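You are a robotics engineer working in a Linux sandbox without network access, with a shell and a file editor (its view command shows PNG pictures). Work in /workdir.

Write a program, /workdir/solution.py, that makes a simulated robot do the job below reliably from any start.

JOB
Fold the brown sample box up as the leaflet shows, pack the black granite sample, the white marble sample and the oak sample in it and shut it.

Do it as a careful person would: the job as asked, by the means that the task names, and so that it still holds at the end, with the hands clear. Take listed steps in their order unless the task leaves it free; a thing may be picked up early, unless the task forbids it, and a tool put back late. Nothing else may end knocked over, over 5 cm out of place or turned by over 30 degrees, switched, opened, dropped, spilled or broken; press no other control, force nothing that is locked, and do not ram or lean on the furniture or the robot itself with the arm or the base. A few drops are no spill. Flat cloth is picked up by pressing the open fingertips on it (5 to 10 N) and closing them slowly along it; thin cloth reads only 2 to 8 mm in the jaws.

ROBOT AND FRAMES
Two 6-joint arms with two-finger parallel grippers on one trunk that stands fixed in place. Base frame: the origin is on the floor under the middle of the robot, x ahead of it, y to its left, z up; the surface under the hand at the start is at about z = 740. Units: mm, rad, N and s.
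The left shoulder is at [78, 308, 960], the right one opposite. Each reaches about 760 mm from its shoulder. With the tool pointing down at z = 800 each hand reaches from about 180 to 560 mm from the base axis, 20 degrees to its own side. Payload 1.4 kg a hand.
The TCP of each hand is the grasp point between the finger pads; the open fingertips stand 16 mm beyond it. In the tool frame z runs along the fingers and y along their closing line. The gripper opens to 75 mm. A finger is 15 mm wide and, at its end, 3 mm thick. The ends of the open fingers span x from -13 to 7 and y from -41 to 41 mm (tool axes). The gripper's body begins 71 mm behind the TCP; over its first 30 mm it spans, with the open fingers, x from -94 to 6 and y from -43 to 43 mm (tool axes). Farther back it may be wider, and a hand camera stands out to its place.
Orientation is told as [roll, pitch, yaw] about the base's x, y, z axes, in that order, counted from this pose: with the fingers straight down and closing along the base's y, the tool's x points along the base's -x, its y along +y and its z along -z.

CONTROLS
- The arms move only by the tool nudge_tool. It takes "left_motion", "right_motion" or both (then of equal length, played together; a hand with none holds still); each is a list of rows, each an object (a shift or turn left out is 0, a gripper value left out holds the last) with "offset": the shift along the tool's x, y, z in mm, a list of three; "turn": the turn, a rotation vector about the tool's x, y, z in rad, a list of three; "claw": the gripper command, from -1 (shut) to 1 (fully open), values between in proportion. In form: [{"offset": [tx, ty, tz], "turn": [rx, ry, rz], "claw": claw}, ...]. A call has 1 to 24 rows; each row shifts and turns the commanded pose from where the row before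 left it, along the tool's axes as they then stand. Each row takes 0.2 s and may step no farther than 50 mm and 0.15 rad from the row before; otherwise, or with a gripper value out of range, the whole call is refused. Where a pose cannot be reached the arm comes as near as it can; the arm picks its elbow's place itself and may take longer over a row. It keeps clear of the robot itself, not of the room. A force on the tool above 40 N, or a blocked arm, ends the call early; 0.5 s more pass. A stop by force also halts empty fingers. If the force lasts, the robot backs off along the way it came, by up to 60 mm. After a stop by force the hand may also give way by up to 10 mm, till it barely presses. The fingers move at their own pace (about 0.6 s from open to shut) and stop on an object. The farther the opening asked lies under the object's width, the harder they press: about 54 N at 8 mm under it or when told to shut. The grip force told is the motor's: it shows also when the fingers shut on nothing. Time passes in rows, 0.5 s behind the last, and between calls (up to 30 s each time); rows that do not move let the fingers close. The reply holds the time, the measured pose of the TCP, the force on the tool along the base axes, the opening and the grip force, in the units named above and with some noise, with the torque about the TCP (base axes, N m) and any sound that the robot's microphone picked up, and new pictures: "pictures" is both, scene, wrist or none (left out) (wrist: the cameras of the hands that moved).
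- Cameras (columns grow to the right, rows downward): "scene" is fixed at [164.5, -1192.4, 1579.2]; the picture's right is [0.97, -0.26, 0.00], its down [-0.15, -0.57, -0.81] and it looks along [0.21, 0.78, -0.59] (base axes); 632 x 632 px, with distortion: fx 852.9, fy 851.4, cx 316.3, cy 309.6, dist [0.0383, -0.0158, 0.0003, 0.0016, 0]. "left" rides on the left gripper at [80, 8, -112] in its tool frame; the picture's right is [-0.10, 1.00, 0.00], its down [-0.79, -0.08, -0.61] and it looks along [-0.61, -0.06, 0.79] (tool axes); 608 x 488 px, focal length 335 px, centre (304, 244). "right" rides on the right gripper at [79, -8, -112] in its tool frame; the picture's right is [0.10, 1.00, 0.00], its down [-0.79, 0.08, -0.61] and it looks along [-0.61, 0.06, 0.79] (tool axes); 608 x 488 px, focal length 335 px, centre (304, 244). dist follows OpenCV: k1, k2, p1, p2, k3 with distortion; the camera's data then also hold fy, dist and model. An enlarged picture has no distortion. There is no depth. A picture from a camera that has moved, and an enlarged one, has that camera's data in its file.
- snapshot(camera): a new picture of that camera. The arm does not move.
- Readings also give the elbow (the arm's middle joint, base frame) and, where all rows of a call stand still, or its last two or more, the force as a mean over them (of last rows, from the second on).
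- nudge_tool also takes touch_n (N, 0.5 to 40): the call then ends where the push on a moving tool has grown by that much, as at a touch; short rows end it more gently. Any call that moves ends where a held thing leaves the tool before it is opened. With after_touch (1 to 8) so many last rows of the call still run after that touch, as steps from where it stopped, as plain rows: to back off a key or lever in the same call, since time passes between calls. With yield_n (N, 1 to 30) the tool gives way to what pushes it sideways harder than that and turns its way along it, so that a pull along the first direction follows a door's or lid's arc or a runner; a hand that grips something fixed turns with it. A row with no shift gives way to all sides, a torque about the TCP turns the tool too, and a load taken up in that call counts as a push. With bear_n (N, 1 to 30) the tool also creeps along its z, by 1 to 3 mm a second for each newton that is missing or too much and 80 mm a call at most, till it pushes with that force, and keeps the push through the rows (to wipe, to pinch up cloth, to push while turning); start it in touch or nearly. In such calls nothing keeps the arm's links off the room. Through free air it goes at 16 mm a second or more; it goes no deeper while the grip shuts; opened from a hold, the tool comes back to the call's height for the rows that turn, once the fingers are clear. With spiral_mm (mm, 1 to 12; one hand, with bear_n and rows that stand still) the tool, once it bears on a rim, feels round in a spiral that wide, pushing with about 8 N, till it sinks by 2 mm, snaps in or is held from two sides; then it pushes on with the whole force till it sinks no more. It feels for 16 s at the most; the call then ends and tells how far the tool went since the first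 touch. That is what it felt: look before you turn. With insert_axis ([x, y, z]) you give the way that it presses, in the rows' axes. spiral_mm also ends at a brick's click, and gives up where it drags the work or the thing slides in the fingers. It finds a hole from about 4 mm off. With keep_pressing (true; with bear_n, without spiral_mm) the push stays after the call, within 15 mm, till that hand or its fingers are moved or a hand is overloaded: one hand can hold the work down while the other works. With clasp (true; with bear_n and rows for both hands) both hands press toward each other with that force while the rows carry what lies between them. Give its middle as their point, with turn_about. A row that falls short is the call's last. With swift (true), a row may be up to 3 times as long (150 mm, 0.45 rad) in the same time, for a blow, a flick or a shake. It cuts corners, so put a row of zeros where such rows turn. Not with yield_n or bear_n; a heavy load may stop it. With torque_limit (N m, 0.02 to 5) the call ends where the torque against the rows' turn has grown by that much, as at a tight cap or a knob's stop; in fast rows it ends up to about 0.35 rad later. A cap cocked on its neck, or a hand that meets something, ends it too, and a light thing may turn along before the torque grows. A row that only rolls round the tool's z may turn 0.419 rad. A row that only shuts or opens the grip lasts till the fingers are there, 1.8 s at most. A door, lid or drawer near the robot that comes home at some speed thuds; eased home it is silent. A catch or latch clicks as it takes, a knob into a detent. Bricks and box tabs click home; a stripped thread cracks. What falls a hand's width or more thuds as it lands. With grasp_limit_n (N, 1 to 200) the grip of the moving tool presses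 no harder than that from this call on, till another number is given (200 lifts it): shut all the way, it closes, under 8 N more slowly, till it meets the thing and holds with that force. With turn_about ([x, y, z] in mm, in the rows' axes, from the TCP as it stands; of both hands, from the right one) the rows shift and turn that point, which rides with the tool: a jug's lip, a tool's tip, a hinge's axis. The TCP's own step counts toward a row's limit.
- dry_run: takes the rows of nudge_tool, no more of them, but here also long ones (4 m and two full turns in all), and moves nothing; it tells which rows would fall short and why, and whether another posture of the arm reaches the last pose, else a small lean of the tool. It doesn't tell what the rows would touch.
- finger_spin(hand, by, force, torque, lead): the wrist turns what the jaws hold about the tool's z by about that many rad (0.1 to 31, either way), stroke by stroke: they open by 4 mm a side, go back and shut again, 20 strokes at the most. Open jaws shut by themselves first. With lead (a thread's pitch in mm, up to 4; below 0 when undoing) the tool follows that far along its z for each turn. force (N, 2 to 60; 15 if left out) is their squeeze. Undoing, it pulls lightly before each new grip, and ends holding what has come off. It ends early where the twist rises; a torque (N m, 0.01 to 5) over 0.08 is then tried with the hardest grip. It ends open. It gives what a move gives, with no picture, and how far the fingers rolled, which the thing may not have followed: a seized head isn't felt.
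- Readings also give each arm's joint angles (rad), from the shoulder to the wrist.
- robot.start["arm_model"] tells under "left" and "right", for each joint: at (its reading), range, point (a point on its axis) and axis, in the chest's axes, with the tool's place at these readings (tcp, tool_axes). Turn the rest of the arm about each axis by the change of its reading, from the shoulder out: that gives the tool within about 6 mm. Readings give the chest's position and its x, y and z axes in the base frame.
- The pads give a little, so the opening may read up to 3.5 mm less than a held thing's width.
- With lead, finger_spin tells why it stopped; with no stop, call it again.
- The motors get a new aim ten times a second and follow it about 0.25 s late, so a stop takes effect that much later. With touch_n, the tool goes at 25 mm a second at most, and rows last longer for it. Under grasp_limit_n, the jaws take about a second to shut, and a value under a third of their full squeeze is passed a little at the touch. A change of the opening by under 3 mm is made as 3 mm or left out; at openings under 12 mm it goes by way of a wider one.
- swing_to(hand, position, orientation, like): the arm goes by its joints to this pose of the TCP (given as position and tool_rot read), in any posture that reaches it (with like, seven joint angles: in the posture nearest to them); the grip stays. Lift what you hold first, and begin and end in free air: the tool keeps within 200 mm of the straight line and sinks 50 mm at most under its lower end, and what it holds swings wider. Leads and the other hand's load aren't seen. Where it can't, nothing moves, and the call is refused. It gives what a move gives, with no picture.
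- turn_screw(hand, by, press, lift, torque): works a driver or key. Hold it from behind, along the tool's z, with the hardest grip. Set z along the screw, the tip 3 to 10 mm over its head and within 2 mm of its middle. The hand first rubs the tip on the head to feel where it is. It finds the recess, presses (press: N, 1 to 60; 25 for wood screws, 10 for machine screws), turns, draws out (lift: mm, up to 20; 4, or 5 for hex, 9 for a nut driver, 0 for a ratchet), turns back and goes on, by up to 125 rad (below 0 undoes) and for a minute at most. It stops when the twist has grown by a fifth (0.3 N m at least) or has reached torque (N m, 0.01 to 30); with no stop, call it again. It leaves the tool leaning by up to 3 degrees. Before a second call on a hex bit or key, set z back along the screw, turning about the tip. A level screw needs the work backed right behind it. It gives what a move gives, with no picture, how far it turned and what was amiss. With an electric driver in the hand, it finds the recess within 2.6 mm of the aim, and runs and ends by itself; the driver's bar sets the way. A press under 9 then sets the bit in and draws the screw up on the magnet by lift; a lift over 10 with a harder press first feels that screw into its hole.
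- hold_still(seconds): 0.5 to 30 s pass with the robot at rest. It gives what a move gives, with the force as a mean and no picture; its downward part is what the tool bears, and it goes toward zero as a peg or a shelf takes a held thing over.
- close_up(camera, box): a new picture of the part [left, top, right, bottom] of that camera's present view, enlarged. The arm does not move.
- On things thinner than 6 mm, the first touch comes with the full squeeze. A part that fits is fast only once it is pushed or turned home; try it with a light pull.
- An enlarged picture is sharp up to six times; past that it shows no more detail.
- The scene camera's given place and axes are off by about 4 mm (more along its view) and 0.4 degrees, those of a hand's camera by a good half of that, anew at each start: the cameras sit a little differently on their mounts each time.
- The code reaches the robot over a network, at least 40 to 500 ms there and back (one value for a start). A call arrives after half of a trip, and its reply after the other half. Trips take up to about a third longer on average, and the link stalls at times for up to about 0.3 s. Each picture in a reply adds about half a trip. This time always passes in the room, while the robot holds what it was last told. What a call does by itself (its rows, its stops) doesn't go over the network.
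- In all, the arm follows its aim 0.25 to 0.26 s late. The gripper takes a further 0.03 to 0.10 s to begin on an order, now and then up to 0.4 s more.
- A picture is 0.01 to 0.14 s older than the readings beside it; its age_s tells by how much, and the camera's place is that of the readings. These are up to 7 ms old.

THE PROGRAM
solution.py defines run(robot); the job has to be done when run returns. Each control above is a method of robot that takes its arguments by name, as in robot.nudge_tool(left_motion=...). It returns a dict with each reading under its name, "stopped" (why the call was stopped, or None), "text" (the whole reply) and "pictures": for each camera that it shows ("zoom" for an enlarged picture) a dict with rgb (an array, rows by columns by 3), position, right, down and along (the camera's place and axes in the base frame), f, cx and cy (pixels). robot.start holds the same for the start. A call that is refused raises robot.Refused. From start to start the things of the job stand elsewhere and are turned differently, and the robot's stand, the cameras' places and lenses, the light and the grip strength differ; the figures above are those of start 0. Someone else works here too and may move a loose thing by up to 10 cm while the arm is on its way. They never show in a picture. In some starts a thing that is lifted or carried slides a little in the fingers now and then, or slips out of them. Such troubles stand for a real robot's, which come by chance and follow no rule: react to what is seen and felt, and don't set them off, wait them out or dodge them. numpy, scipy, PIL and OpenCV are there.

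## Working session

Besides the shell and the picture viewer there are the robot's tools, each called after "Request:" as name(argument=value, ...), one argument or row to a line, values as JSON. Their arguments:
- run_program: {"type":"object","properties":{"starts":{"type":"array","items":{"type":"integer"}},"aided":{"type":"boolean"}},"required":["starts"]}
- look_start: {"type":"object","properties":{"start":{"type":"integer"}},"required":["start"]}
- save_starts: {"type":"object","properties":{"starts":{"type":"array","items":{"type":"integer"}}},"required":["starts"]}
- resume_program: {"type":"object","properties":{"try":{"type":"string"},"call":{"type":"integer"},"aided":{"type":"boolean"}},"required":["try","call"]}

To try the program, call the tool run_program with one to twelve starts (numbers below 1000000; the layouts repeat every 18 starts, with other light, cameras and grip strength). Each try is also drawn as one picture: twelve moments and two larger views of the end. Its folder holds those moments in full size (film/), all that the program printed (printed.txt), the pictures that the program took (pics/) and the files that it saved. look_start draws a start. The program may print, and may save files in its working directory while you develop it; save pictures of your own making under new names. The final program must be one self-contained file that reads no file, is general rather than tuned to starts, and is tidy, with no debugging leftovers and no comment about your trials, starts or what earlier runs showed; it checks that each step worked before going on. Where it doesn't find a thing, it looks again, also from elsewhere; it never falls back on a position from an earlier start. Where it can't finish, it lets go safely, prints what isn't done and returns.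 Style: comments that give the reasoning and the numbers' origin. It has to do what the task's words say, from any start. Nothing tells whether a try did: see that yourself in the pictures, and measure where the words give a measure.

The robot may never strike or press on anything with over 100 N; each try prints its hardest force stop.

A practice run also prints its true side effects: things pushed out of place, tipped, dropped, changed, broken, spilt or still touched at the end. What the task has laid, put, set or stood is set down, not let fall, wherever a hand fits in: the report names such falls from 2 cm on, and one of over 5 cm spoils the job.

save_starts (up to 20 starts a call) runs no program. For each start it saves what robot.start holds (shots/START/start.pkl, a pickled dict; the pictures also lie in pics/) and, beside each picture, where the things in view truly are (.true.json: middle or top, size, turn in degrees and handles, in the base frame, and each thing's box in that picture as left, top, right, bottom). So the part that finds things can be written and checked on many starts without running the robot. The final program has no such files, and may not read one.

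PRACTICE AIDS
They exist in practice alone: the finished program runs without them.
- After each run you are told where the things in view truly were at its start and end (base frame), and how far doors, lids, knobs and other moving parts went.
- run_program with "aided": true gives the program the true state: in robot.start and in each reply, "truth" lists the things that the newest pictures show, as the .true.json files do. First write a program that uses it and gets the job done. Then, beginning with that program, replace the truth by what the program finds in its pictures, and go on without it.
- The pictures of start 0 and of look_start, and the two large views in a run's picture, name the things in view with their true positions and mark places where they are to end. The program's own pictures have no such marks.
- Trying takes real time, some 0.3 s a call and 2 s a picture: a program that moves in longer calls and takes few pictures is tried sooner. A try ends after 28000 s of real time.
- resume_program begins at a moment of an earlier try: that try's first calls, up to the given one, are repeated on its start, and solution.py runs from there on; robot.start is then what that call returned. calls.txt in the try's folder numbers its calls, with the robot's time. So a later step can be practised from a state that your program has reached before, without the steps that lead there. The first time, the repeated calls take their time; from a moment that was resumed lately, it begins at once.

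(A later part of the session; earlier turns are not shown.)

```bash
cd /workdir && cat src/d_box.py src/k_stance.py src/l_site.py src/m_moves.py
```

```text
# ---------------------------------------------------------------- the box
# Box frame: origin on the table under the middle of the base, y toward the front wall, x away from the robot.
CARD = 3.0
SHAPES = {  # name: parent, middle of the crease, way out from it, outline; all as they lie in the flat blank
    "base": (None, (0, 0), (0, 1), [(-91.5, -81.5), (91.5, -81.5), (91.5, 81.5), (-91.5, 81.5)]),
    "front": ("base", (0, 81.5), (0, 1), [(-92.5, 81.5), (92.5, 81.5), (92.5, 128.5), (-92.5, 128.5)]),
    "top": ("front", (0, 128.5), (0, 1), [(-88.2, 128.5), (88.2, 128.5), (88.2, 135.5), (-88.2, 135.5)]),
    "inner": ("top", (0, 135.5), (0, 1), [(-88.2, 135.5), (88.2, 135.5), (85.4, 181.3), (-85.4, 181.3)]),
    "back": ("base", (0, -81.5), (0, -1), [(-91, -128.5), (91, -128.5), (91, -81.5), (-91, -81.5)]),
    "lid": ("back", (0, -128.5), (0, -1), [(-86.8, -281.8), (86.8, -281.8), (86.8, -128.5), (-86.8, -128.5)]),
    "flap": ("lid", (0, -281.8), (0, -1), [(-70, -319.6), (70, -319.6), (81.5, -281.8), (-81.5, -281.8)]),
    "far side": ("base", (91.5, 0), (1, 0), [(91.5, -78.5), (138, -78.5), (138, 78.5), (91.5, 78.5)]),
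    "far front ear": ("far side", (115, 78), (0, 1), [(94.6, 78), (136, 78), (136, 119), (126, 138.8), (94.6, 138.8)]),
    "far back ear": ("far side", (115, -78), (0, -1), [(94.6, -131.5), (126, -131.5), (136, -112.5), (136, -78), (94.6, -78)]),
    "far wing": ("lid", (86.5, -205), (1, 0), [(86.5, -275), (125, -259.8), (125, -177.3), (119.3, -165.6), (110.3, -150.5),
                                               (102, -140.5), (93.3, -135.2), (86.5, -135)]),
}
for _name, (_parent, _at, _out, _outline) in list(SHAPES.items()):
    if "far" in _name:
        SHAPES[_name.replace("far", "near")] = (_parent.replace("far", "near"), (-_at[0], _at[1]), (-_out[0], _out[1]),
                                                [(-x, y) for x, y in _outline[::-1]])


class Panel:
    """A panel's own axes: u out from its crease, v along the crease, w the way it folds (the face inside the box)."""

    def __init__(self, name):
        self.parent, at, out, outline = SHAPES[name]
        self.at = A([*at, CARD / 2])
        self.axes = np.c_[A([*out, 0.0]), A([-out[1], out[0], 0.0]), EZ]
        self.outline = (A(outline) - at) @ self.axes[:2, :2]
        self.lo, self.hi = self.outline.min(0), self.outline.max(0)
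        self.length = self.hi[0]


PANELS = {name: Panel(name) for name in SHAPES}
NAMES = list(PANELS)
SIDES, WINGS = ("far side", "near side"), ("far wing", "near wing")
EARS = ("far back ear", "near back ear", "far front ear", "near front ear")
LATCHED = {"front": 89.4, "top": 88, "inner": 91.5, "far side": 89, "near side": 89, "far front ear": 90, "near front ear": 90}


class Box:
    """Where the box stands (x, y, turn in degrees) and how far each crease is folded."""

    def __init__(self, pose, angles=None):
        self.pose = A(pose, float)
        self.angles = {name: 0.0 for name in PANELS} | (angles or {})
        self.o, self.R = A([pose[0], pose[1], TABLE]), Rz(pose[2])
        self.frames = {}
        for name, panel in PANELS.items():
            if panel.parent:
                o, R = self.frames[panel.parent]
                parent = PANELS[panel.parent]
                o, R = o + R @ ((panel.at - parent.at) @ parent.axes), R @ parent.axes.T
            else:
                o, R = self.o + panel.at, self.R
            self.frames[name] = o, R @ panel.axes @ Ry(-self.angles[name])
        self.origins, self.axes = (A(part) for part in zip(*self.frames.values()))

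    def folded(self, angles):
        return Box(self.pose, self.angles | angles)

    def at(self, x, y, z=0.0):
        return self.o + self.R @ [x, y, z]

    def on(self, name, u, v=0.0, w=0.0):
        o, R = self.frames[name]
        return o + R @ [u, v, w]

    def blocks(self, without=()):
        """The panels that stand up from the table."""
        out = []
        for name, panel in PANELS.items():
            if name not in without and self.on(name, panel.length)[2] > TABLE + 8:
                out.append(block(self.on(name, *(panel.lo + panel.hi) / 2), [*(panel.hi - panel.lo) / 2, CARD / 2], self.frames[name][1]))
        return out


# ---------------------------------------------------------------- choosing how to stand
def finger_edges(sides):
    """Points along the four edges of the fingers from the tips up (measured in close-ups): sides (1, -1) is the shut pair."""
    d = np.arange(0, 50.0, 0.5)
    thick = np.interp(d, [0, 26, 65], [3, 6.3, 20])
    return np.vstack([np.c_[x + 0 * d, s * thick, -d] for x in (6.5, -6.2 - 0.87 * d) for s in sides])


def lowest(R):
    """How far the middle of the fingertips stands over their lowest corner."""
    return 6.4 * np.abs(R[..., 2, 0]) + 3 * np.abs(R[..., 2, 1])


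def against(box, name, u, v, R, sides=(1, -1)):
    """Where the shut fingertips are when they lie behind (u, v) of a panel and touch its outer face or its edge."""
    panel = PANELS[name]
    o, Rp = box.frames[name]
    P = finger_edges(sides) @ R.T @ Rp + [u, v, 0]
    behind = (P[:, 0] <= panel.length) & (P[:, 1] >= panel.lo[1]) & (P[:, 1] <= panel.hi[1])
    return box.on(name, u, v, -CARD / 2 - P[behind, 2].max())


def strain(rig, h, q, room, width, blocks=(), near=(), press=0):
    """Cost of arm postures: joints near their limits, a nearly straight elbow, and little room to the body, the table and the panels."""
    floor = block([0, 0, TABLE - 50], [2000, 2000, 50])
    gap = np.minimum(rig.gap(h, q, width, (), blocks), rig.gap(h, q, width, (), [floor, *near], fingers=False))
    if press:
        gap = np.minimum(gap, rig.gap(h, rig.arms[h].pressing(q, press), width, ()) + 5)
    return (400 * np.maximum(0, 0.2 - room) + 2000 * np.maximum(0, 0.03 - room) + 70 * np.maximum(0, 1 - q[..., 2])
            + 2 * np.maximum(0, 15 - gap) + 20 * np.maximum(0, 3 - gap))


def stance(rig, path, tools, own, spots, blocks, near, width=0.0, hold_width=60.0):
    """Choose the hand that works, which of the ways (path and tools, with their own costs) it takes, and where and how the other holds.

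    blocks are kept clear of the working fingers too, near only of the rest of that hand.
    """
    rng, best = rig.rng, None
    for h in HANDS:
        arm, mate = rig.arms[h], rig.arms[other(h)]
        q, room = arm.ik(path, tools)
        ways = np.argsort(own + 400 * np.maximum(0, 0.2 - room.min(1)))[:60]
        q, cost = q[ways], own[ways] + strain(rig, h, q[ways], room[ways], width, blocks, near).max(1)
        if best and best[0] < cost.min():
            break
        p, bonus = spots(rng, 1500)
        tilt = rng.uniform(-35, 35, len(p))
        Rh = rots(EZ, rng.uniform(0, 360, len(p))) @ rots(EY, tilt) @ DOWN
        p = p + lowest(Rh)[:, None] * EZ
        qh, room = mate.ik(p, Rh)
        hold = 0.4 * np.abs(tilt) + bonus
        keep = np.argsort(np.maximum(0, 0.15 - room), kind="stable")[:300]
        p, Rh, qh = p[keep], Rh[keep], qh[keep]
        extra = strain(rig, mate.name, qh, room[keep], hold_width, [*blocks, *near], press=16)
        hold, keep = hold[keep] + extra, np.argsort(np.maximum(extra, 15), kind="stable")[:150]
        for i in np.argsort(cost)[:14]:
            gap = rig.gap(mate.name, A([qh[keep], mate.pressing(qh[keep], 16)]), hold_width, [(qk, width) for qk in q[i]], fixed=False).min(0)
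            total = cost[i] + hold[keep] + 0.5 * np.maximum(0, 40 - gap) + 20 * np.maximum(0, 10 - gap)
            k = keep[total.argmin()]
            if best is None or total.min() < best[0]:
                best = total.min(), h, ways[i], (p[k], Rh[k])
    return best


def patch(box, name, u0, u1, v0, v1):
    """Places on a flat panel for the holding hand; the nearer its middle the better."""
    def spots(rng, n):
        t = rng.uniform(-1, 1, (n, 2))
        o, R = box.frames[name]
        uv = A([u0 + u1, v0 + v1]) / 2 + t * [u1 - u0, v1 - v0] / 2
        return o + uv @ R[:, :2].T + CARD / 2 * EZ, 4 * dot(t, t)
    return spots


def leaning(e, lean, tilt, flip):
    """Jaws closing along e; the tool's top leans toward e by lean, and about e by tilt."""
    return rv(cross(EZ, e) * math.radians(lean)) @ rv(e * math.radians(tilt)) @ np.c_[cross(e * flip, -EZ), e * flip, -EZ]


def choose(rig, options, poses, cost, width, blocks=(), near=(), hands=HANDS, press=0):
    """The hand and the option whose poses strain the arm least."""
    table = [poses(*option) for option in options]
    p, R = A([[p for p, R in row] for row in table]), A([[R for p, R in row] for row in table])
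    own, best = A([cost(*option) for option in options]), None
    for h in hands:
        q, room = rig.arms[h].ik(p, R)
        total = own + strain(rig, h, q, room, width, blocks, near, press).max(1)
        if best is None or total.min() < best[0]:
            best = total.min(), h, options[total.argmin()], q[total.argmin()]
    return best


# ---------------------------------------------------------------- where to work
def footprint(box):
    return np.vstack([np.linspace(box.on(name, *a), box.on(name, *b), 2 + int(np.linalg.norm(b - a) / 30))[1:]
                      for name, panel in PANELS.items() for a, b in zip(panel.outline, np.roll(panel.outline, 1, 0))])


def job(hands, table, own, feet, press=0):
    """What a job costs for a stack of poses of the box. table: for each way to do it, the tool's poses in the box's frame."""
    def cost(rig, poses):
        p = placed(poses, A([[p for p, R in row] for row in table]))
        R = np.einsum("bij,okjl->bokil", rots(EZ, poses[:, 2]), A([[R for p, R in row] for row in table]))
        best = np.full(len(poses), 500.0)
        for h in hands:
            q, room = rig.arms[h].ik(p, R)
            rough = own + 400 * np.maximum(0, 0.2 - room).max(-1)
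            fair = np.nonzero(rough < np.minimum(70, rough.min(1, keepdims=True) + 15))
            np.minimum.at(best, fair[0], own[fair[1]] + strain(rig, h, q[fair], room[fair], 70, press=press).max(-1))
        return best + 3 * np.maximum(0, 15 - look_up(rig.firm, placed(poses, feet)).min(1))
    return cost


def stroke_job(name):
    o, Rp = Box([0, 0, 0]).frames[name]
    e = Rp[:, 0]
    options = [(v, tilt, flip) for v in (-15, 15) for tilt in (-10, 0, 10) for flip in (1, -1)]
    table = [[(o + v * Rp[:, 1] - 20 * e + flip * R[:, 1] * w / 2 + 2 * EZ, R)
              for R, w in ((leaning(e, 4, tilt, flip), 75), (leaning(e, -42, tilt, flip), 50))] for v, tilt, flip in options]
    return job(HANDS, table, A([0.9 * abs(tilt) for v, tilt, flip in options]), A([o - 35 * e, o - 10 * e]), 20)


def pack_job():
    options = [(tilt * flip, flip) for tilt in (0, -20) for flip in (1, -1)]
    table = [[(A([*place, TABLE + z]), leaning(EY, 0, *o)) for place, z in zip(PLACES, (10, 80, 80))] for o in options]
    return job(["left"], table, A([0.5 * abs(tilt) for tilt, flip in options]), A([[0, 0, TABLE]]))


def both_hands(x, y, turn, skew=0):
    """A job for two hands: the ranges of the box's pose in which stance() finds room for both arms."""
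    def cost(rig, poses):
        lo, hi = A([x, y, turn]).T
        skewed = poses - skew * np.outer((poses - [350, 0, 0]) @ [0.25, -0.1, 0], EZ)
        feet = placed(poses, pose_grid((-65, 65), (-80, 80), [TABLE]))
        return np.abs(skewed - np.clip(skewed, lo, hi)) @ [1, 0.4, 3] + 3 * np.maximum(0, 10 - look_up(rig.firm, feet).min(1))
    return cost


EARS_JOB = both_hands((350, 425), (-100, 50), (-12, 5))
ROLL_JOB = both_hands((325, 430), (-80, 75), (-2, 9), skew=1)
LID_JOB = both_hands((310, 430), (-150, 75), (0, 14))


def site(rig, box, job, later, turn):
    """The pose of the box, not far from its present one, from which a job (and if cheaply, the later ones) is best done."""
    d = pose_grid(range(-180, 181, 20), range(-360, 361, 30), np.arange(-90, 91, 7.5) if turn else [0])
    effort = np.linalg.norm(d * [1, 1, 3], axis=1)
    cost, poses = 0.03 * effort + 8 * (effort > 0), box.pose + d
    edge = footprint(Box([0, 0, 0], box.angles))
    now = look_up(rig.clear, placed(box.pose[None], edge)).min()
    for t in (1, 0.75, 0.5, 0.25):
        way = placed(box.pose + t * (poses - box.pose), edge)
        cost = cost + 3 * np.maximum(0, 50 - look_up(rig.firm, way.mean(1)))
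        cost = cost + 2 * np.maximum(0, (20 if t == 1 else min(now, 8)) - look_up(rig.clear, way).min(1)) * (poses != box.pose).any(1)
        poses, cost = poses[cost < cost.min() + 60], cost[cost < cost.min() + 60]
    for weight, limit, each in [(1, 500, job)] + [(0.3, 30, each) for each in later]:
        cost = cost + weight * np.minimum(each(rig, poses), limit)
        keep = np.argsort(cost)[:600]
        poses, cost = poses[keep], cost[keep]
    return poses[0]


# ---------------------------------------------------------------- small moves
def withdraw(rig, h, height=75):
    """Straight up, till the fingertips are over the walls; at the end of the arm's reach the tool tips outward."""
    arm = rig.arms[h]
    p, R = arm.true(arm.aim)
    if p[2] < TABLE + height - 5:
        rig.play({h: rig.line(h, [(p + 4 * EZ, R)], step=4) + rig.line(h, [above(arm, p, R, TABLE + height - p[2])], step=15)}, rest=0)


def above(arm, p, R, lift):
    Rs = rots(unit(cross(p - arm.base, EZ)), np.arange(0, 40, 2.0)) @ R
    room = arm.ik(p + lift * EZ, Rs)[1]
    return p + lift * EZ, Rs[np.argmax(room >= min(0.04, room.max()))]


def reach(rig, goals, blocks):
    """Bring the hands, one after the other, to goals {hand: (tip, R, claw)}."""
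    for h, (p, R, claw) in goals.items():
        arm = rig.arms[h]
        q = arm.ik(*above(arm, p, R, 0))[0]
        move_to(rig, h, q, claw, blocks, stay=h != next(iter(goals)))
        if np.linalg.norm(rig.error(h)) > 6:
            rig.anchor(h)
            rig.play({h: [(q, claw, None)]})


def touch(rig, h, p, R):
    """Set the fingertips down on what lies at p. A push given before they are down would swing the soft wrist aside."""
    arm = rig.arms[h]
    rig.play({h: rig.line(h, [(p + 10 * EZ, R), (p + 7 * EZ, R)], step=15)})
    arm.learn()
    rig.play({h: [(arm.ik(p + k * EZ, R)[0], arm.claw, None) for k in (5, 2.5, 0, -2, -4)]})
    return arm.true()


def hold_down(rig, h, p, R, force=16):
    arm = rig.arms[h]
    p, R = touch(rig, h, p, R)
    rig.play({h: [(arm.ik(p - 1.2 * f * EZ, R)[0], arm.claw, -f * force * EZ) for f in (0.3, 0.7, 1)]}, rest=0)


def clear_of(rig, h, q, blocks):
    if rig.gap(h, q, 75, fixed=False).min() < 25:
        park(rig, other(h), blocks)


def drag(rig, goal):
    """Slide the flat blank along with the fingertips on it."""
    box, way = rig.box, np.r_[goal[:2] - rig.box.pose[:2], 0]

    def pose(t, x, turn, tilt):
        R = Rz(turn) @ Ry(tilt) @ DOWN
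        return box.at(x, -40, CARD + lowest(R)) + t * way, R
    options = pose_grid((-30, 0, 30), range(0, 360, 30), (-20, 0, 20))
    cost, h, option, q = choose(rig, options, lambda *o: [pose(0, *o), pose(1, *o)], lambda x, turn, tilt: 0.2 * abs(x) + 0.5 * abs(tilt), 60)
< truncated lines 299-350 >
...edge = L * cosd(rest) + 1.5 * sind(rest)
    inside = min(68 - edge, 16 if flat else 35)
    wide = min(inside + edge + (7 if flat else 14), 75)
    lean0 = 2.7 if flat else 2

    def crease():
        o, Rp = box.folded(dict.fromkeys(lineage(name), 0)).frames[name]
        return o, Rp[:, 0], Rp[:, 1]

    def pose(v, lean, tilt, flip):
        R = leaning(e, lean, tilt, flip)
        return o + v * along - inside * e + flip * R[:, 1] * wide / 2 + (1.5 + 6.4 * abs(R[2, 0])) * EZ, R
    o, e, along = crease()
    cost, h, (v, tilt, flip, end), q = choose(
        rig, pose_grid((-15, 0, 15), range(-25, 26, 5), (1, -1), (-44, -39, -34)),
        lambda v, tilt, flip, end: [pose(v, lean, tilt, flip) for lean in (lean0, end)],
        lambda v, tilt, flip, end: 0.1 * abs(v) + 0.9 * abs(tilt) + 2 * (44 + end), wide, box.blocks([name, *lineage(name)]), press=20)
    arm = rig.arms[h]

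    def row(lean, width, claw, press, share=1.0, pull=0.0, deep=0.0):
        R = rv(cross(EZ, e) * math.radians(lean)) @ R0
        half = flip * R[:, 1] * width / 2
        return arm.ik(heel + half - deep * EZ, R)[0], claw_of(claw), np.r_[-press * EZ - pull * e, cross(half, share * press * EZ)]
    p, R = pose(v, lean0, tilt, flip)
    clear_of(rig, h, q, box.blocks())
    reach(rig, {h: (p + 72 * EZ, R, claw_of(wide))}, box.blocks())
    box = glance(rig, h)
    o, e, along = crease()
    p, R0 = touch(rig, h, *pose(v, lean0, tilt, flip))
    heel = p - flip * R0[:, 1] * arm.width / 2
    if flat:
        rig.play({h: [row(0, arm.width, 0 if t == 1 else wide, 20 * t, 0.5, deep=1.2 * t) for t in (0.3, 0.7, 1)]}, rest=8, grasp_limit_n=13)
    else:
        rig.play({h: [row(0, w, 0, 15 * t, deep=1.2 * t) for w, t in zip(np.linspace(wide, inside + edge, 4), (0.3, 0.7, 1, 1))]}, rest=6, grasp_limit_n=7)
    p, R0 = arm.true()
    heel, w = p - flip * R0[:, 1] * arm.width / 2, arm.width
    d, turn = max(0, w - edge) if rest < 50 else (o - heel) @ e, end - lean0
    slope = math.degrees(math.atan2(L * sind(rest), w))

    def width_at(lean):
        return (d * cosd(slope - lean) + math.sqrt(max(0, L * L - (d * sind(slope - lean)) ** 2))) * cosd(slope) + w - d - edge
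    last = max(5, d * cosd(end) + L * cosd(top + end) + 2 if top + end <= 90 else (d * sind(top) + 3) / sind(top + end))
    if rest >= 50:
        rig.play({h: [row(lean, x, last, 17, 1, 1) for lean, x in zip(np.linspace(0, turn, 9), np.linspace(w, last, 9))]})
    elif w > edge - 6:
        rig.play({h: [row(lean, width_at(lean), last, 20 if flat else 17, 1, 0 if flat else 3.5) for lean in np.linspace(0, turn, 10)]},
                 rest=3)
    else:
        turn = 0
    if turn and last + 7 < arm.width < L - 8 and not flat:
        rig.play({h: [row(turn, x, last, f) for x, f in zip(np.linspace(arm.width, last, 5), (3, 7, 11, 15, 15))]}, grasp_limit_n=15)
    doubled = turn and arm.width < L - 8 and not flat
    if doubled:
        rig.call("hold_still", seconds=dwell)
    rig.play({h: [row(turn, x, x, 10) for x in np.linspace(arm.width, wide, 4)[1:]] + [row(lean, wide, wide, 4) for lean in np.linspace(turn, 0, 4)[1:]]},
             rest=0, grasp_limit_n=200)
    withdraw(rig, h)
    box = look(rig, box.folded({name: min(85, 2 * rest + 15)}), {name: (0, 36 if name == "top" else min(111, 3 * rest + 60))}, [h])
    if box.angles[name] > enough - 6 * (doubled and rest > 36):
        rig.done.add(name)


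def fold_ear(rig, name):
    box, panel, top = rig.box, PANELS[name], 158
    side, start = panel.parent, box.angles[name]
    v = -6 * np.sign(box.frames[name][1][2, 1])

    def sweep(first, last, n):
        return [box.folded({name: a}) for a in np.linspace(first, last, n)]

    def out(b):
        return panel.length - np.interp(b.angles[name], [0, 60], [7, 17])
    few = sweep(start, top, 5)
    way, tilt = rig.rng.uniform(0, 2 * math.pi, 500), rig.rng.uniform(0, 30, 500)
    tools = rots(np.c_[np.cos(way), np.sin(way), 0 * way], tilt) @ rots(EZ, rig.rng.uniform(0, 360, 500)) @ DOWN
    # The slanted edge of the fingers overhangs by 41 degrees, so it must not be what pushes.
    slanted = np.maximum(0, -(tools[:, :, 0] @ A([b.frames[name][1][:, 2] for b in few]).T).min(1) - 0.25)
    cost, h, k, (ph, Rh) = stance(rig, A([box.on(name, out(box), v, -25) + 45 * EZ] + [b.on(name, out(b), v, -8) for b in few]),
                                  tools[:, None], 0.7 * tilt + 150 * slanted,
                                  patch(box, "front", -20, 80, -50, 50) if "back" in name else patch(box, "lid", 0, 120, -60, 60),
                                  box.blocks([name, side]), box.blocks() + few[-1].blocks())
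    arm, R = rig.arms[h], tools[k]

    def behind():
        return against(box, name, out(box), v, R) - 12 * unit(box.frames[name][1][:, 2] * [1, 1, 0])
    reach(rig, {other(h): (ph + 70 * EZ, Rh, claw_of(60)), h: (behind() + 50 * EZ, R, -1)}, box.blocks())
    box = glance(rig, h)
    hold_down(rig, other(h), ph, Rh, 10)
    rig.done.discard("upright " + side)
    rig.play({h: rig.line(h, [(behind(), R)], step=15) + [(arm.ik(against(b, name, out(b), v, R), R)[0], -1, 0.6 * b.frames[name][1][:, 2])
                                                          for b in sweep(start, top, math.ceil((top - start) / 11) + 1)]}, rest=12)
    rig.play({h: [(arm.ik(against(b, name, out(b), v, R), R)[0], -1, None) for b in sweep(top, 65, 5)]}, rest=0)
    withdraw(rig, h)
    withdraw(rig, other(h))
    if look(rig, box.folded({name: 85, side: 76}), {side: (60, 90), name: (0, 120)}, HANDS).angles[name] > (75 if "front" in name else 68):
        rig.done.add(name)


# y and z of the leading fingertip, opening, outward lean, push along y and z
ROLL_PATH = A([(188, 5, 0, 38, 0, 0), (170, 7, 0, 38, -1, 0), (164, 25, 0, 38, -.5, 1), (154, 45, 0, 38, -.7, 1),
               (136, 65, 40, 38, -1, .7), (111, 80, 50, 38, -1, 0), (84, 85, 50, 38, -1, 0), (62, 82, 50, 38, -1.3, -.3),
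               (44, 75, 50, 38, -1.7, -.6), (40, 61, 47, 26, -1.3, -1.2), (41, 48, 44, 16, -.8, -2), (44, 35, 40, 10, -.4, -2.5),
               (50, 25, 34, 5, 0, -2.5), (56, 19, 28, 0, 0, -2)], float)
PINCH = -60, 26, 0
PALM = A([-88, 0, -87.0])


def roll_front(rig):
    box = rig.box

    def pose(y, z, width, lean, x, tilt, twist, flip):
        R = leaning(box.R[:, 1], lean, tilt * flip, flip) @ Rz(twist * lean / 38)
        return box.at(x * flip, y, z) + flip * R[:, 1] * width / 2, R
    options = pose_grid((-50, 0, 50), (-20, -10, 0, 10, 20), (-20, 0, 20), (1, -1))
    table = [[pose(*k[:4], *o) for k in ROLL_PATH[[0, 5, 8, 10, 12]]] + [pose(56, 20, 28, 0, *PINCH, o[3])] for o in options]
    ps, Rs = A([[p for p, R in row] for row in table]), A([[R for p, R in row] for row in table])
    cost, h, k, (ph, Rh) = stance(rig, ps, Rs, np.abs(options) @ [0.03, 0.4, 0.3, 0], patch(box, "base", -66, -20, -30, 30),
                                  [], box.blocks(["inner"]), 55)
    option, flip = options[k], options[k, 3]
    arm = rig.arms[h]
    first, R = pose(*ROLL_PATH[0, :4], *option)
    reach(rig, {other(h): (ph + 70 * EZ, Rh, claw_of(60)), h: (first + 65 * EZ, R, -1)}, box.blocks())
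    box = glance(rig, h)
    Y = box.R[:, 1]
    hold_down(rig, other(h), ph, Rh)
    first, R = pose(*ROLL_PATH[0, :4], *option)
    rig.play({h: rig.line(h, [(first + 25 * EZ + 8 * Y, R), (first + 2 * EZ + 4 * Y, R)], step=15)})
    arm.learn()

    def height():
        return arm.tip()[2] - TABLE
    path = np.vstack([np.linspace(a, b, 4)[1:] for a, b in zip(ROLL_PATH[:-1], ROLL_PATH[1:])])
    rig.play({h: [(arm.ik(*pose(*k[:4], *option))[0], claw_of(k[2]), box.R @ [0, *k[4:]]) for k in path]}, rest=0)
    for f in (6, 9, 12, 15, 18):
        z = height() - 6
        if z < 21:
            break
        y = np.interp(z, [19, 25, 35], [56, 50, 44])
        rig.play({h: [(arm.ik(*pose(y, z, 86 - y, 0, *option))[0], claw_of(86 - y), f * (-EZ + max(0, 45 - z) / 60 * Y))]}, rest=2)
    if height() > 32:
        raise Failed("the inner wall rests on an ear")
    turn = np.linspace((max(19, height()), *option), (20, *PINCH, flip), 7)
    rig.play({h: [(arm.ik(*pose(56, z, 28, 0, *o))[0], claw_of(28), None) for z, *o in [*turn, (15, *turn[-1, 1:]), (11, *turn[-1, 1:])]]})
    low, R = height(), pose(0, 0, 0, 0, *PINCH, flip)[1]

    def press(f, y, width, rest, **kw):
        F = -f * (EZ + 0.1 * Y)
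        push = np.r_[F, cross(R @ PALM, F)] if f else None
        p = pose(y, low, 0, 0, *PINCH, flip)[0]
        rig.play({h: [(arm.ik(p + (F / 12 if f else 3 * EZ) * k, R)[0], claw_of(width), push) for k in (0.9, 1)]}, rest=rest, **kw)
    press(14, 70, 28, 1)
    press(24, 70, 28, 1)
    press(24, 70, 37, 10)
    for attempt in range(6):
        press(0, 70 if attempt == 0 else 78, arm.width, 1)
        press(0, 78, 0, 5, grasp_limit_n=25)
        press(14, 78, 0, 1)
        press(24, 78, 0, 1)
        if not rig.clicked:
            press(24, 78, 9.4, 6, grasp_limit_n=200)
        if not rig.clicked:
            press(24, 78, 22, 6)
        if rig.clicked:
            break
    rig.play({h: [(arm.aim, claw_of(34), arm.push)] * 3 + [(arm.aim, claw_of(34), None)]}, grasp_limit_n=200)
    withdraw(rig, h)
    withdraw(rig, other(h))
    if rig.clicked:
        look(rig, box.folded(LATCHED), {}, HANDS)
    else:
        look(rig, box, {"front": (0, 90), "top": (0, 90), "inner": (0, 120)}, HANDS)


def behind_lid(b, lean, tilt, flip, back=22):
    """Shut fingers on the lid's outer face, or hooked under its edge while it overhangs more than they lean."""
    Y = b.R[:, 1]
    R = leaning(-Y, np.interp(b.angles["back"] + b.angles["lid"], [50, 110], [38, lean]), tilt, flip)
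    corner = b.on("lid", PANELS["lid"].length, 0, -CARD / 2)
    hooked = corner + min(22, (corner[2] - TABLE - 6) / -R[2, 2]) * R[:, 2] + 6 * unit(-Y + (Y @ R[:, 2]) * R[:, 2])
    flat = b.on("lid", PANELS["lid"].length - back, 0, -CARD / 2 - 2)
    return (flat if back > 22 or (hooked - flat) @ b.frames["lid"][1][:, 2] > 0 else hooked), R


def raise_lid(rig):
    box = rig.box
    Y = box.R[:, 1]
    turns = ((0, 62), (0, 95), (25, 70), (55, 50))

    def grip(back, flap, tilt, flip):
        return box.folded({"back": back, "lid": 0, "flap": flap}).on("flap", 14), leaning(Y, back + flap - 90, tilt, flip)

    def lift(back, tilt, flip):
        return behind_lid(box.folded({"back": back, "lid": np.interp(back, [10, 90], [0, 20])}), 20, -tilt, -flip)
    options = [(tilt, flip) for tilt in (-20, -10, 0, 10, 20) for flip in (1, -1)]
    table = [[grip(*turn, *o) for turn in turns] + [lift(8, *o), lift(90, *o)] for o in options]
    ps, Rs = A([[p for p, R in row] for row in table]), A([[R for p, R in row] for row in table])
    cost, h, k, (ph, Rh) = stance(rig, ps, Rs, 0.5 * np.abs(options)[:, 0], patch(box, "base", 0, 40, -30, 30), [], box.blocks(["flap"]), 40)
    option = options[k]
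    arm = rig.arms[h]
    p, R = grip(*turns[0], *option)
    reach(rig, {other(h): (ph + 70 * EZ, Rh, claw_of(60)), h: (p - 22 * Y + 60 * EZ, R, claw_of(50))}, box.blocks())
    box = glance(rig, h)
    hold_down(rig, other(h), ph, Rh, 10)
    p, R = grip(*turns[0], *option)
    rig.play({h: rig.line(h, [(p - 22 * Y + 4 * EZ, R)], step=15)}, rest=0)
    rig.play({h: rig.line(h, [(p, R)], step=3, claw=-1)}, rest=4, grasp_limit_n=10)
    rig.play({h: rig.line(h, [grip(*turns[1], *option)], step=15)}, rest=8)
    rig.play({h: rig.line(h, [grip(*turn, *option) for turn in turns[2:]], step=15)}, rest=8)
    rig.play({h: rig.line(h, [grip(20, 50, *option)], step=25)}, rest=0)
    rig.play({h: [(arm.aim, claw_of(45), None)]}, grasp_limit_n=200)
    p, R = arm.true(arm.aim)
    p1, R1 = lift(8, *option)
    rig.play({h: rig.line(h, [(p - 40 * R[:, 2], R)], step=20)}, rest=0)
    rig.play({h: rig.line(h, [(p1 - 70 * Y + 50 * EZ, R1), (p1 - 40 * Y, R1)], step=25, claw=-1)
              + [(arm.ik(*lift(back, *option))[0], -1, None) for back in np.linspace(8, 90, 14)]}, rest=15)
    rig.play({h: [(arm.ik(*lift(back, *option))[0], -1, None) for back in (84, 71, 58, 46, 33)]}, rest=0)
    p, R = arm.true(arm.aim)
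    rig.go(h, p - 45 * Y + 10 * EZ, R, step=25, rest=0)
    withdraw(rig, other(h))
    box = look(rig, box.folded({"back": 36, "lid": 10, "flap": 45}), {"back": (0, 60), "lid": (0, 27), "flap": (24, 75)}, [other(h)])
    if box.angles["back"] > 20:
        rig.done.add("back wall")


def shut_lid(rig):
    box = rig.box
    Y, lid = box.R[:, 1], max(box.angles["lid"], 15)
    turns = [*np.linspace((box.angles["back"] - 8, box.angles["lid"]), (92, lid), 8), *np.linspace((92, lid), (90, 67), 12)[1:]]

    def on_lid(back, lid, *option):
        return behind_lid(box.folded({"back": back, "lid": lid}), 20, *option)

    def front(y, z, tilt, flip):
        R = leaning(Y, 17, tilt, flip)
        return box.at(0, y + 3, z + lowest(R)), R
    options = [(tilt, flip) for tilt in (-20, -10, 0, 10, 20) for flip in (1, -1)]
    cost, h, option, q = choose(rig, options, lambda *o: [on_lid(*turn, *o) for turn in turns[::6]] + [on_lid(90, 67, *o, 105)],
                                lambda tilt, flip: 0.3 * abs(tilt), 0, hands=["right"])
    cost, g, tuck, q = choose(rig, options, lambda *o: [front(125, 100, *o), front(65, 50, *o)], lambda tilt, flip: 0.3 * abs(tilt), 0, hands=["left"])
    arm, mate = rig.arms[h], rig.arms[g]
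    p, R = on_lid(*turns[0], *option)
    reach(rig, {g: (*front(130, 90, *tuck), -1), h: (p - 40 * Y + 20 * EZ, R, -1)}, box.blocks())
    box = glance(rig, g)
    rig.play({h: rig.line(h, [(p, R)], step=15) + [(arm.ik(*on_lid(*turn, *option))[0], -1, None) for turn in turns]}, rest=0)
    rig.play({h: rig.line(h, [on_lid(90, 67, *option, 105)], step=10), g: rig.line(g, [front(105, 78, *tuck)], step=10)})
    mate.learn()
    hold = [(arm.ik(*arm.true())[0], -1, Y - 2 * EZ)]
    rig.play({g: [(mate.ik(*front(y, np.interp(y, [66, 92], [62, 78]), *tuck))[0], -1, -Y * np.interp(y, [84, 92], [2, 0]))
                  for y in np.linspace(102, 66, 12)], h: hold})
    f = 2.0
    for attempt in range(4):
        lack = rig.error(g) @ Y
        if lack < 2:
            break
        f += min(0.15 * lack, 1.5)
        rig.play({g: [(mate.aim, -1, -f * Y)]}, rest=2)
    rig.play({g: [(mate.ik(*front(66, z, *tuck))[0], -1, -f * Y) for z in np.linspace(62, 50, 6)],
              h: [(arm.ik(*on_lid(90, 67 + 15 * t, *option, 105))[0], -1, (1 + t) * Y - (2 + 7 * t) * EZ) for t in np.linspace(0, 1, 9)]}, rest=2)
    rig.play({g: [(mate.ik(*front(y, z, *tuck))[0], -1, -t * f * Y) for y, z, t in ((70, 54, 0.6), (76, 58, 0.2), (88, 62, 0))]}, rest=3)
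    rig.go(g, *front(130, 90, *tuck), step=20)
    p, R = on_lid(90, 90, *option)
    rig.play({h: rig.line(h, [(arm.tip() + 15 * EZ, R), (p + 30 * EZ, R), (p - 2 * EZ, R)], step=12)}, rest=0)
    rig.play({h: [(arm.aim, -1, Y - 3 * EZ)]}, rest=20)
    withdraw(rig, h, 150)
    look(rig, box.folded({"back": 88, "lid": 90, "flap": 90}), {"lid": (30, 96), "back": (30, 93), "flap": (0, 105)}, HANDS)
```

```bash
cd /workdir && cat src/h_track.py src/n_pack.py src/w_flow.py src/x_dev.py
```

```text
# ---------------------------------------------------------------- keeping track of the box
SLACK = np.r_[1.5, 1.5, 1.5, np.radians([0.4, 0.4, 0.4])]
OWN_SLACK = np.r_[0.3, 0.3, 1.5, np.radians([0.3, 0.3, 0.1])]


def spread_of(loose, pose=(10, 10, 3)):
    return np.r_[pose, [(loose[name][1] - loose[name][0]) / 4 if name in loose else 1.0 for name in NAMES]]


def agreement(views, box, panels):
    """How well the pictures show these panels' edges, and how much brown the whole box covers (25 pixels count as an edge point)."""
    score = 0
    for view in views:
        shape = np.zeros_like(view.open)
        for origin, axes, panel in zip(box.origins, box.axes, PANELS.values()):
            cv2.fillConvexPoly(shape, view.project(origin + panel.outline @ axes[:, :2].T).astype(np.int32), 1)
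        score += Edges(view, box, panels).support().sum() + cv2.mean(view.card, shape)[0] * cv2.countNonZero(shape) / 25
    return score


def outline_share(view, box):
    """The share of the box's outline against the table that a picture shows where it should be."""
    e = Edges(view, box)
    hits = e.support()[e.seen & ~e.backed] > 0
    return (hits.sum() + 4) / (len(hits) + 5)


def fit_box(views, box, loose, reach):
    """The box as the pictures show it, if it has slid by up to reach and its loose creases {name: (from, to)} have moved."""
    for view in views:
        view.p, view.R = view.home
    known = ~MOVES_WITH[:, [NAMES.index(name) for name in loose if np.ptp(loose[name]) > 30]].any(1)
    step = max(6, reach / 8)
    shifts, turns = np.arange(-reach, reach + 1, step), np.linspace(-1, 1, 2 * int(reach / step) + 1) * reach / 3
    pose = search(outline_parts(views, box, known), box.pose + pose_grid(shifts, shifts, turns), step, 150)[0]
    box = refine(views, Box(pose, box.angles), spread_of({}), [SLACK] * len(views), (6, 4, 3), known)[0]
    for name in [*loose, *(loose if len(loose) > 1 else ())]:
        options = [box.folded({name: angle}) for angle in np.arange(loose[name][0], loose[name][1] + 1, 3.0)]
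        box = max(options, key=lambda b: agreement(views, b, MOVES_WITH[:, NAMES.index(name)]))
    return refine(views, box, spread_of(loose), [SLACK] * len(views), (4, 3, 2.5, 2.5))[0]


def information(camera, box):
    """What a picture tells of the box's pose and creases, given that the camera's own place is a little uncertain."""
    e = Edges(camera, box)
    J, K = (part / (2.5 * e.noise()[:, None]) for part in e.slopes())
    return J.T @ J - J.T @ K @ np.linalg.solve(K.T @ K + np.diag(SLACK ** -2), K.T @ J)


def doubt(H, loose):
    """How many times over the box is less well known than is needed: 1.5 mm, 0.6 degrees, and 1.5 degrees at a crease."""
    sigma = np.sqrt(np.diag(np.linalg.inv(H + np.diag(spread_of(loose) ** -2))))
    return np.log(np.maximum(1, sigma / np.r_[1.5, 1.5, 0.6, [1.5] * len(NAMES)])).sum()


def best_view(rig, box, views, loose):
    """A picture (in a list) from where it adds most to the others, for the least travel."""
    H = sum(information(view, box) for view in views)
    target = np.mean([box.o] + [box.on(name, PANELS[name].length / 2) for name in loose], axis=0)
    blocks = [part for end in (0, 1) for part in box.folded({name: loose[name][end] for name in loose}).blocks()] + box.blocks()
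    options = []
    for h, arm in rig.arms.items():
        q = viewpoints(rig, h, target, (230, 400), blocks, 55)
        way = (np.abs(q - arm.aim) * PACE).max(1) + 500 * (rig.gap(h, q, 75, fixed=False) < 20)
        for k in np.argsort(way * rig.rng.uniform(0.3, 1, len(q)))[:25]:
            camera = Camera(rig, h, q[k])
            alike = any(np.linalg.norm(camera.p - view.p) < 100 for view in views)
            options.append((doubt(H + information(camera, box), loose) + way[k] / 1500 + alike, h, q[k]))
    for cost, h, q in sorted(options, key=lambda option: option[0])[:6]:
        for view in look_from(rig, h, [q], blocks):
            return [view]
    return []


def look(rig, expected, loose, hands=(), reach=24):
    """Find out how the box stands after a move that should have left it as expected."""
    box, views = expected, [View(rig, h) for h in hands]
    for attempt in range(4):
        views += best_view(rig, box, views, loose)
        if len(views) > 1:
            for span in (reach, 120):
                box = fit_box(views, expected, loose, span)
                shares = [outline_share(view, box) for view in views]
                if min(shares) > 0.7:
                    break
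            if min(shares) > 0.7 and doubt(sum(information(view, box) for view in views), loose) < 0.7 * len(loose):
                break
    rig.box = Box(box.pose, expected.angles | {name: box.angles[name] for name in loose})
    return rig.box


def glance(rig, h):
    """A last look from the hand that hovers over its work: it finds the box as that hand's own fingers will meet it."""
    view = View(rig, h)
    box = refine([view], rig.box, spread_of({}, (2, 2, 0.5)), [OWN_SLACK], (5, 3, 2.5))[0]
    if outline_share(view, box) < 0.6 and not rig.rechecked:
        before = rig.box.pose
        rig.rechecked = np.linalg.norm((look(rig, rig.box, {}, [h], 120).pose - before) * [1, 1, 3]) < 6
        raise Moved
    rig.rechecked = False
    rig.box = Box(box.pose, rig.box.angles)
    return rig.box


# ---------------------------------------------------------------- packing
PLACES = [(38, 24), (-38, 24), (0, -41)]


def seek_samples(rig, views, kinds):
    for kind in kinds:
        known = [pose for name, pose in rig.samples.items() if pose is not None]
        places = around(np.mean(known, axis=0), 280) if known else GRID[(rig.clear < 0) & (rig.firm > 0)][::2, :2]
        rig.samples[kind] = find_sample(views, kind, places)


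def pack(rig, kind):
    box, place = rig.box, PLACES[SAMPLES.index(kind)]
    sample = rig.samples[kind]

    def poses(across, tilt, flip, end):
        R = leaning(Rz(sample[2] + 90 * across) @ EY, 0, tilt, flip)
        R1 = Rz(box.pose[2] + 180 * end - sample[2]) @ R
        p = A([*sample[:2], TABLE + BOARD + 5 + lowest(R)])
        return [(p, R), (p + 70 * EZ, R), (box.at(*place, 80), R1), (box.at(*place, CARD + 5 + lowest(R)), R1)]
    options = [(across, tilt * flip, flip, end) for across in (0, 1) for tilt in range(-40, 11, 10) for flip in (1, -1) for end in (0, 1)]
    cost, h, option, q = choose(rig, options, poses, lambda across, tilt, flip, end: 25 * across + 0.5 * abs(tilt), 60, near=box.blocks())
    arm = rig.arms[h]
    clear_of(rig, h, q, box.blocks())
    reach(rig, {h: (*poses(*option)[1], 1)}, box.blocks())
    seen = rig.samples[kind] = find_sample([View(rig, h)], kind, around(sample, 112))
    if seen is None:
        raise Moved
    seen[2] -= 180 * round((seen[2] - sample[2]) / 180)
    if np.linalg.norm(seen - sample) > 20:
        raise Moved
    sample = seen
    take, high, over, put = poses(*option)
    rig.go(h, take[0] + 24 * EZ, take[1], step=15)
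    arm.learn()
    rig.go(h, *take)
    rig.play({h: [(arm.aim, -1, None)]}, rest=3, grasp_limit_n=200)
    width = arm.width
    rig.play({h: rig.line(h, [high], step=20)}, rest=0)
    rig.travel(h, q[2], blocks=box.blocks())
    arm.learn()
    rig.play({h: rig.line(h, [(put[0] - 3 * EZ, put[1])], step=12)})
    if arm.width > 40:
        rig.done.add(kind + " sample")
    rig.play({h: [(arm.aim, claw_of(width + 10), None)]})
    withdraw(rig, h)


# ---------------------------------------------------------------- the job
def survey(rig):
    high = {h: high_views(rig, h) for h in HANDS[::-1]}
    for h, views in high.items():
        rig.arms[h].cast = colour_cast(views)
        for view in views:
            view.place()
    overview = high["left"] + high["right"]
    box, views = find_blank(overview), list(overview)
    if box is None:
        raise Failed("the blank isn't to be seen")
    for h in HANDS:
        views += close_views(rig, h, box, high[h])
    for rough in (True, False):
        box, fitting = calibrate(rig, views, box, rough)
    rig.box, rig.blocks = box, find_leaflet(views)
    map_table(rig, views, box)
    seek_samples(rig, overview, SAMPLES)


def open_steps(rig):
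    """What is still to do, in the leaflet's order: (what, where it can be done, the move and its arguments)."""
    steps = [(side, stroke_job(side), stroke, side, 160, 12, 79) for side in SIDES]
    steps += [(ear, EARS_JOB, fold_ear, ear) for ear in EARS]
    steps += [("top", stroke_job("top"), stroke, "top", 90, 1, 9)]
    steps += [("upright " + side, ROLL_JOB, carry, rig.box.pose, [side]) for side in SIDES]
    steps = [] if rig.clicked else steps + [("front wall", ROLL_JOB, roll_front)]
    steps += [(wing, stroke_job(wing), stroke, wing, 158, 8, 85) for wing in WINGS]
    steps += [("flap", stroke_job("flap"), stroke, "flap", 90, 1, 22)]
    steps += [("back wall", lambda *at: LID_JOB(*at) + pack_job()(*at), raise_lid)]
    steps += [(kind + " sample", pack_job(), pack, kind) for kind in SAMPLES]
    steps += [("lid", LID_JOB, shut_lid)]
    return [step for step in steps if step[0] not in rig.done]


def do_step(rig, steps):
    what, where, move, *arguments = steps[0]
    box = rig.box
    if where(rig, box.pose[None])[0] > 10 and rig.tries["to " + what] < 2 and box.angles["back"] < 20:
        goal = site(rig, box, where, list(dict.fromkeys(step[1] for step in steps))[1:4], max(box.angles.values()) > 65)
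        if (goal != box.pose).any():
            rig.tries["to " + what] += 1
            return carry(rig, goal)
    rig.tries[what] += 1
    move(rig, *arguments)


def let_go(rig):
    for h, arm in rig.arms.items():
        if arm.tip()[2] < TABLE + 70:
            rig.play({h: [(arm.ik(*arm.true())[0], claw_of(min(75, arm.width + 20)), None)]}, grasp_limit_n=200)
            withdraw(rig, h)


def work(rig):
    while steps := open_steps(rig):
        if rig.tries[steps[0][0]] >= (14 if steps[0][2] is stroke else 5):
            raise Failed(steps[0][0])
        try:
            do_step(rig, steps)
        except Moved:
            pass
        except Failed:
            let_go(rig)
            name = steps[0][0]
            look(rig, rig.box, {name: (0, 120)} if name in NAMES else {}, HANDS, 48)


def finish(rig):
    for h in HANDS:
        park(rig, h, rig.box.blocks())


# ---------------------------------------------------------------- dev helpers
import pickle, time, traceback, glob, os
np.set_printoptions(precision=1, suppress=True, linewidth=200)
TRUE_NAME = {n: n.replace("far", "left").replace("near", "right") for n in PANELS}
TRUE_NAME.update({"front": "front wall", "top": "wall top", "inner": "inner wall", "back": "back wall", "flap": "lid flap", "far wing": "left lid wing", "near wing": "right lid wing"})
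ABBR = {n: "".join(w[0] for w in n.split()) if " " in n else n for n in PANELS}
class Dev: chunk = 0; calls = 0; truth = {}; t = 0; delta = np.zeros(3); assist = False; looks = 0; stop = None; shown = {}; fresh = set(); rig = None; watch = ()
def log(*a):
    with open("log.txt", "a") as f: print(*a, file=f)
def true_pose():
    b = Dev.truth.get("brown sample box")
    return None if b is None else A([*b["centre"][:2], b["yaw"] % 360 - 180])
def true_angles(fresh=True): return {n: Dev.truth[t]["now"] for n, t in TRUE_NAME.items() if t in (Dev.fresh if fresh else Dev.truth)}
def brief(d, lim=1.5): return " ".join("%s%.0f" % (ABBR[k], v) for k, v in d.items() if abs(v) > lim)
def take_truth(r):
    if r.get("truth"):
        T = {t["name"].replace("brown sample box ", ""): t for t in r["truth"]}
        Dev.truth.update(T); Dev.fresh = set(T)
_call = Rig.call
def call(self, name, **kw):
    n = len(kw.get("left_motion") or kw.get("right_motion") or ())
    if name == "nudge_tool" and Dev.chunk and n > Dev.chunk:
        for i in range(0, n, Dev.chunk):
            r = call(self, name, **{k: v[i:i + Dev.chunk] if "motion" in k else v for k, v in kw.items()})
            if r["stopped"]: break
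        return r
    Dev.calls += 1
    r = _call(self, name, **kw)
    take_truth(r); Dev.t = r.get("t", Dev.t)
    if name == "dry_run":
        if "short" in r["text"]: log("   ! dry", r["text"][:150])
    elif name not in ("snapshot", "close_up"):
        s = "     %d t%.0f %s" % (Dev.calls, Dev.t, "" if name == "nudge_tool" else name[:5])
        for h, arm in self.arms.items():
            if self.box is not None and (h + "_motion" in kw or name == "hold_still" and arm.push is not None):
                p, R = arm.true(); b = self.box
                s += " %s(%.0f,%.0f,%.1f) e(%.0f,%.0f,%.0f) w%.1f g%.0f F%.0f" % (h[0], *(p - b.o) @ b.R, *self.error(h) @ b.R, arm.width, arm.grip, arm.force[2])
        now = true_angles()
        s += " " + brief({k: v for k, v in now.items() if abs(v - Dev.shown.get(k, 0)) > 1}, -1)
        Dev.shown.update({k: v for k, v in now.items() if abs(v - Dev.shown.get(k, 0)) > 1})
        if self.box is not None and "brown sample box" in Dev.fresh:
            d = true_pose() + Dev.delta - self.box.pose
            if np.abs(d).max() > 3 or Dev.truth["brown sample box"]["tilt"]: s += " box(%.0f,%.0f,%.0f)^%d" % (*(d @ self.box.R)[:2], d[2], Dev.truth["brown sample box"]["tilt"])
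        extra = [l[:110] for l in r["text"].split("\n") if not l.startswith(("t:", "left_", "right_", "chest", "left joints", "right joints", "stops so far"))]
        log(s, *["SLIP" if "left the tool" in l else "! " + l for l in extra])
    return r
Rig.call = call
def dump(views):
    return [dict(h=v.arm.name, png=cv2.imencode('.png', v.rgb)[1], f=v.f, centre=v.centre, q=v.q, width=v.width, mate_q=v.mate_q, mate_width=v.mate_width) for v in views]
VIEWS = []
_vinit = View.__init__
def vinit(self, rig, h): _vinit(self, rig, h); VIEWS.append(self); self.truth = true_angles(), true_pose() if "brown sample box" in Dev.fresh else None
View.__init__ = vinit
def keep(kind, rig, views, **kw):
    Dev.looks += 1
    ang = {k: v for view in views for k, v in view.truth[0].items()}
    pose = ([v.truth[1] + Dev.delta for v in views if v.truth[1] is not None] or [None])[-1]
    pickle.dump(dict(kind=kind, views=dump(views), cal={h: (a.cal, a.cast) for h, a in rig.arms.items()}, angles=ang, pose=pose, things=Dev.truth, **kw), open("v%04d_%s.pkl" % (Dev.calls, kind), "wb"))
    return ang, pose
def wrap(name):
    def deco(f):
        old = globals()[name]
        globals()[name] = lambda *a, **k: f(old, *a, **k)
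    return deco
@wrap("look")
def _(old, rig, expected, loose, hands=(), *a, **k):
    n, t = len(VIEWS), time.process_time()
    box = old(rig, expected, loose, hands, *a, **k)
    views = VIEWS[n:]; del VIEWS[n:]
    ang, pose = keep("look", rig, views, expected=(expected.pose, expected.angles), loose=loose, got=(box.pose, box.angles))
    err = {k: box.angles[k] - v for k, v in ang.items()}
    log("  look", Dev.calls, "".join(v.arm.name[0] for v in views), [round(outline_share(v, box), 2).item() for v in views], box.pose, brief({k: box.angles[k] for k in loose}, -1),
        "| err", None if pose is None else box.pose - pose, brief(err, 2.5), "cpu%.1f" % (time.process_time() - t))
    if Dev.assist:
        bad = pose is not None and np.abs((box.pose - pose) * [1, 1, 3]).max() > 8
        rig.box = Box(pose if bad else box.pose, box.angles | {k: v for k, v in ang.items() if abs(err[k]) > 3})
    return rig.box
@wrap("glance")
def _(old, rig, h):
    n, before = len(VIEWS), rig.box
    try: return old(rig, h)
    finally:
        view = VIEWS[n]; del VIEWS[n:]
        keep("glance", rig, [view], expected=(before.pose, before.angles))
        log("    glance", h[0], rig.box.pose - before.pose, round(outline_share(view, rig.box), 2))
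@wrap("find_sample")
def _(old, views, kind, *a, **k):
    pose = old(views, kind, *a, **k)
    t = [t for n, t in Dev.truth.items() if n.startswith(kind)]
    if len(views) < 4: keep("sample", Dev.rig, views, sample=kind, args=a, kw=k)
    log("  sample", kind, pose, t and (t[0]["centre"], t[0]["yaw"] % 180))
    return pose
@wrap("calibrate")
def _(old, rig, views, box, rough):
    box, fitting = old(rig, views, box, rough)
    if true_pose() is not None: Dev.delta = box.pose - true_pose()
    log("  cal", len(views), "".join(v.arm.name[0] for v in fitting), box.pose, Dev.delta)
    return box, fitting
@wrap("stance")
def _(old, *a, **k):
    r = old(*a, **k); log("    stance", r[1], round(r[0])); return r
@wrap("choose")
def _(old, *a, **k):
    r = old(*a, **k); log("    choose", r[1], round(r[0]), r[2]); return r
@wrap("site")
def _(old, rig, box, job, later, *a):
    r = old(rig, box, job, later, *a); log("  site", box.pose, r, [round(j(rig, p[None])[0]) for p in (box.pose, r) for j in [job]], [round(j(rig, r[None])[0]) for j in later]); return r
class Stop(BaseException): pass
@wrap("do_step")
def _(old, rig, steps):
    VIEWS.clear()
    d = {k: v for k, v in rig.__dict__.items() if k not in ("robot", "arms", "box")}
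    pickle.dump((d, (rig.box.pose, rig.box.angles), {h: a.__dict__ for h, a in rig.arms.items()}, (Dev.calls, Dev.delta, Dev.truth)), open("c%04d.pkl" % Dev.calls, "wb"))
    log("STEP", steps[0][0], "call", Dev.calls, "t%.0f" % Dev.t)
    if Dev.stop and Dev.stop(steps[0][0]): raise Stop
    try: return old(rig, steps)
    except (Failed, Moved) as e: log("  FAILED", repr(e), [f.name for f in traceback.extract_tb(e.__traceback__) if f.name[0] not in "_<"]); raise
def load(robot, path):
    d, box, arms, (Dev.calls, Dev.delta, Dev.truth) = pickle.load(open(path, "rb"))
    rig = Rig.__new__(Rig); rig.__dict__.update(d); rig.arms = {}
    for h, a in arms.items():
        rig.arms[h] = Arm.__new__(Arm); rig.arms[h].__dict__.update(a)
    rig.robot, rig.box = robot, Box(*box)
    if not hasattr(rig, "done"):
        a = rig.box.angles
        rig.done = {n for n in (*SIDES, *EARS, *WINGS) if a[n] > 60} | {n for n in ("top", "flap") if a[n] > 9} | {k + " sample" for k in rig.packed}
        rig.done |= {"back wall"} if a["back"] > 20 else set()
    return rig
def dev_run(robot, checkpoints=()):
    t = time.time(); take_truth(robot.start)
    try:
        if robot.start.get("t", 1) > 0:
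            path = min(("/workdir/runs/%s/c%04d.pkl" % c for c in checkpoints), key=lambda p: mismatch(robot, p))
            Dev.rig = rig = load(robot, path)
        else:
            Dev.rig = rig = Rig(robot)
            try: survey(rig)
            finally: keep("survey", rig, VIEWS)
        work(rig)
        finish(rig)
        log("DONE"); print("DONE")
    except Stop: print("stopped")
    except Exception as e:
        log(traceback.format_exc()); print("ERROR", repr(e))
    log("END real %.0f sim %.0f cpu %.0f" % (time.time() - t, Dev.t, time.process_time()))
def mismatch(robot, path):
    arms = pickle.load(open(path, "rb"))[2]
    for h, pic in robot.start.get("pictures", {}).items():
        if h in arms:
            a = Arm.__new__(Arm); a.__dict__.update(arms[h]); p, R = a.fk(a.q)
            return np.linalg.norm(p + R @ a.cam_p - pic["position"])
    return sum(np.abs(A(robot.start[h + "_joint angles"])[JOINTS] - arms[h]["q"]).sum() for h in HANDS)
```

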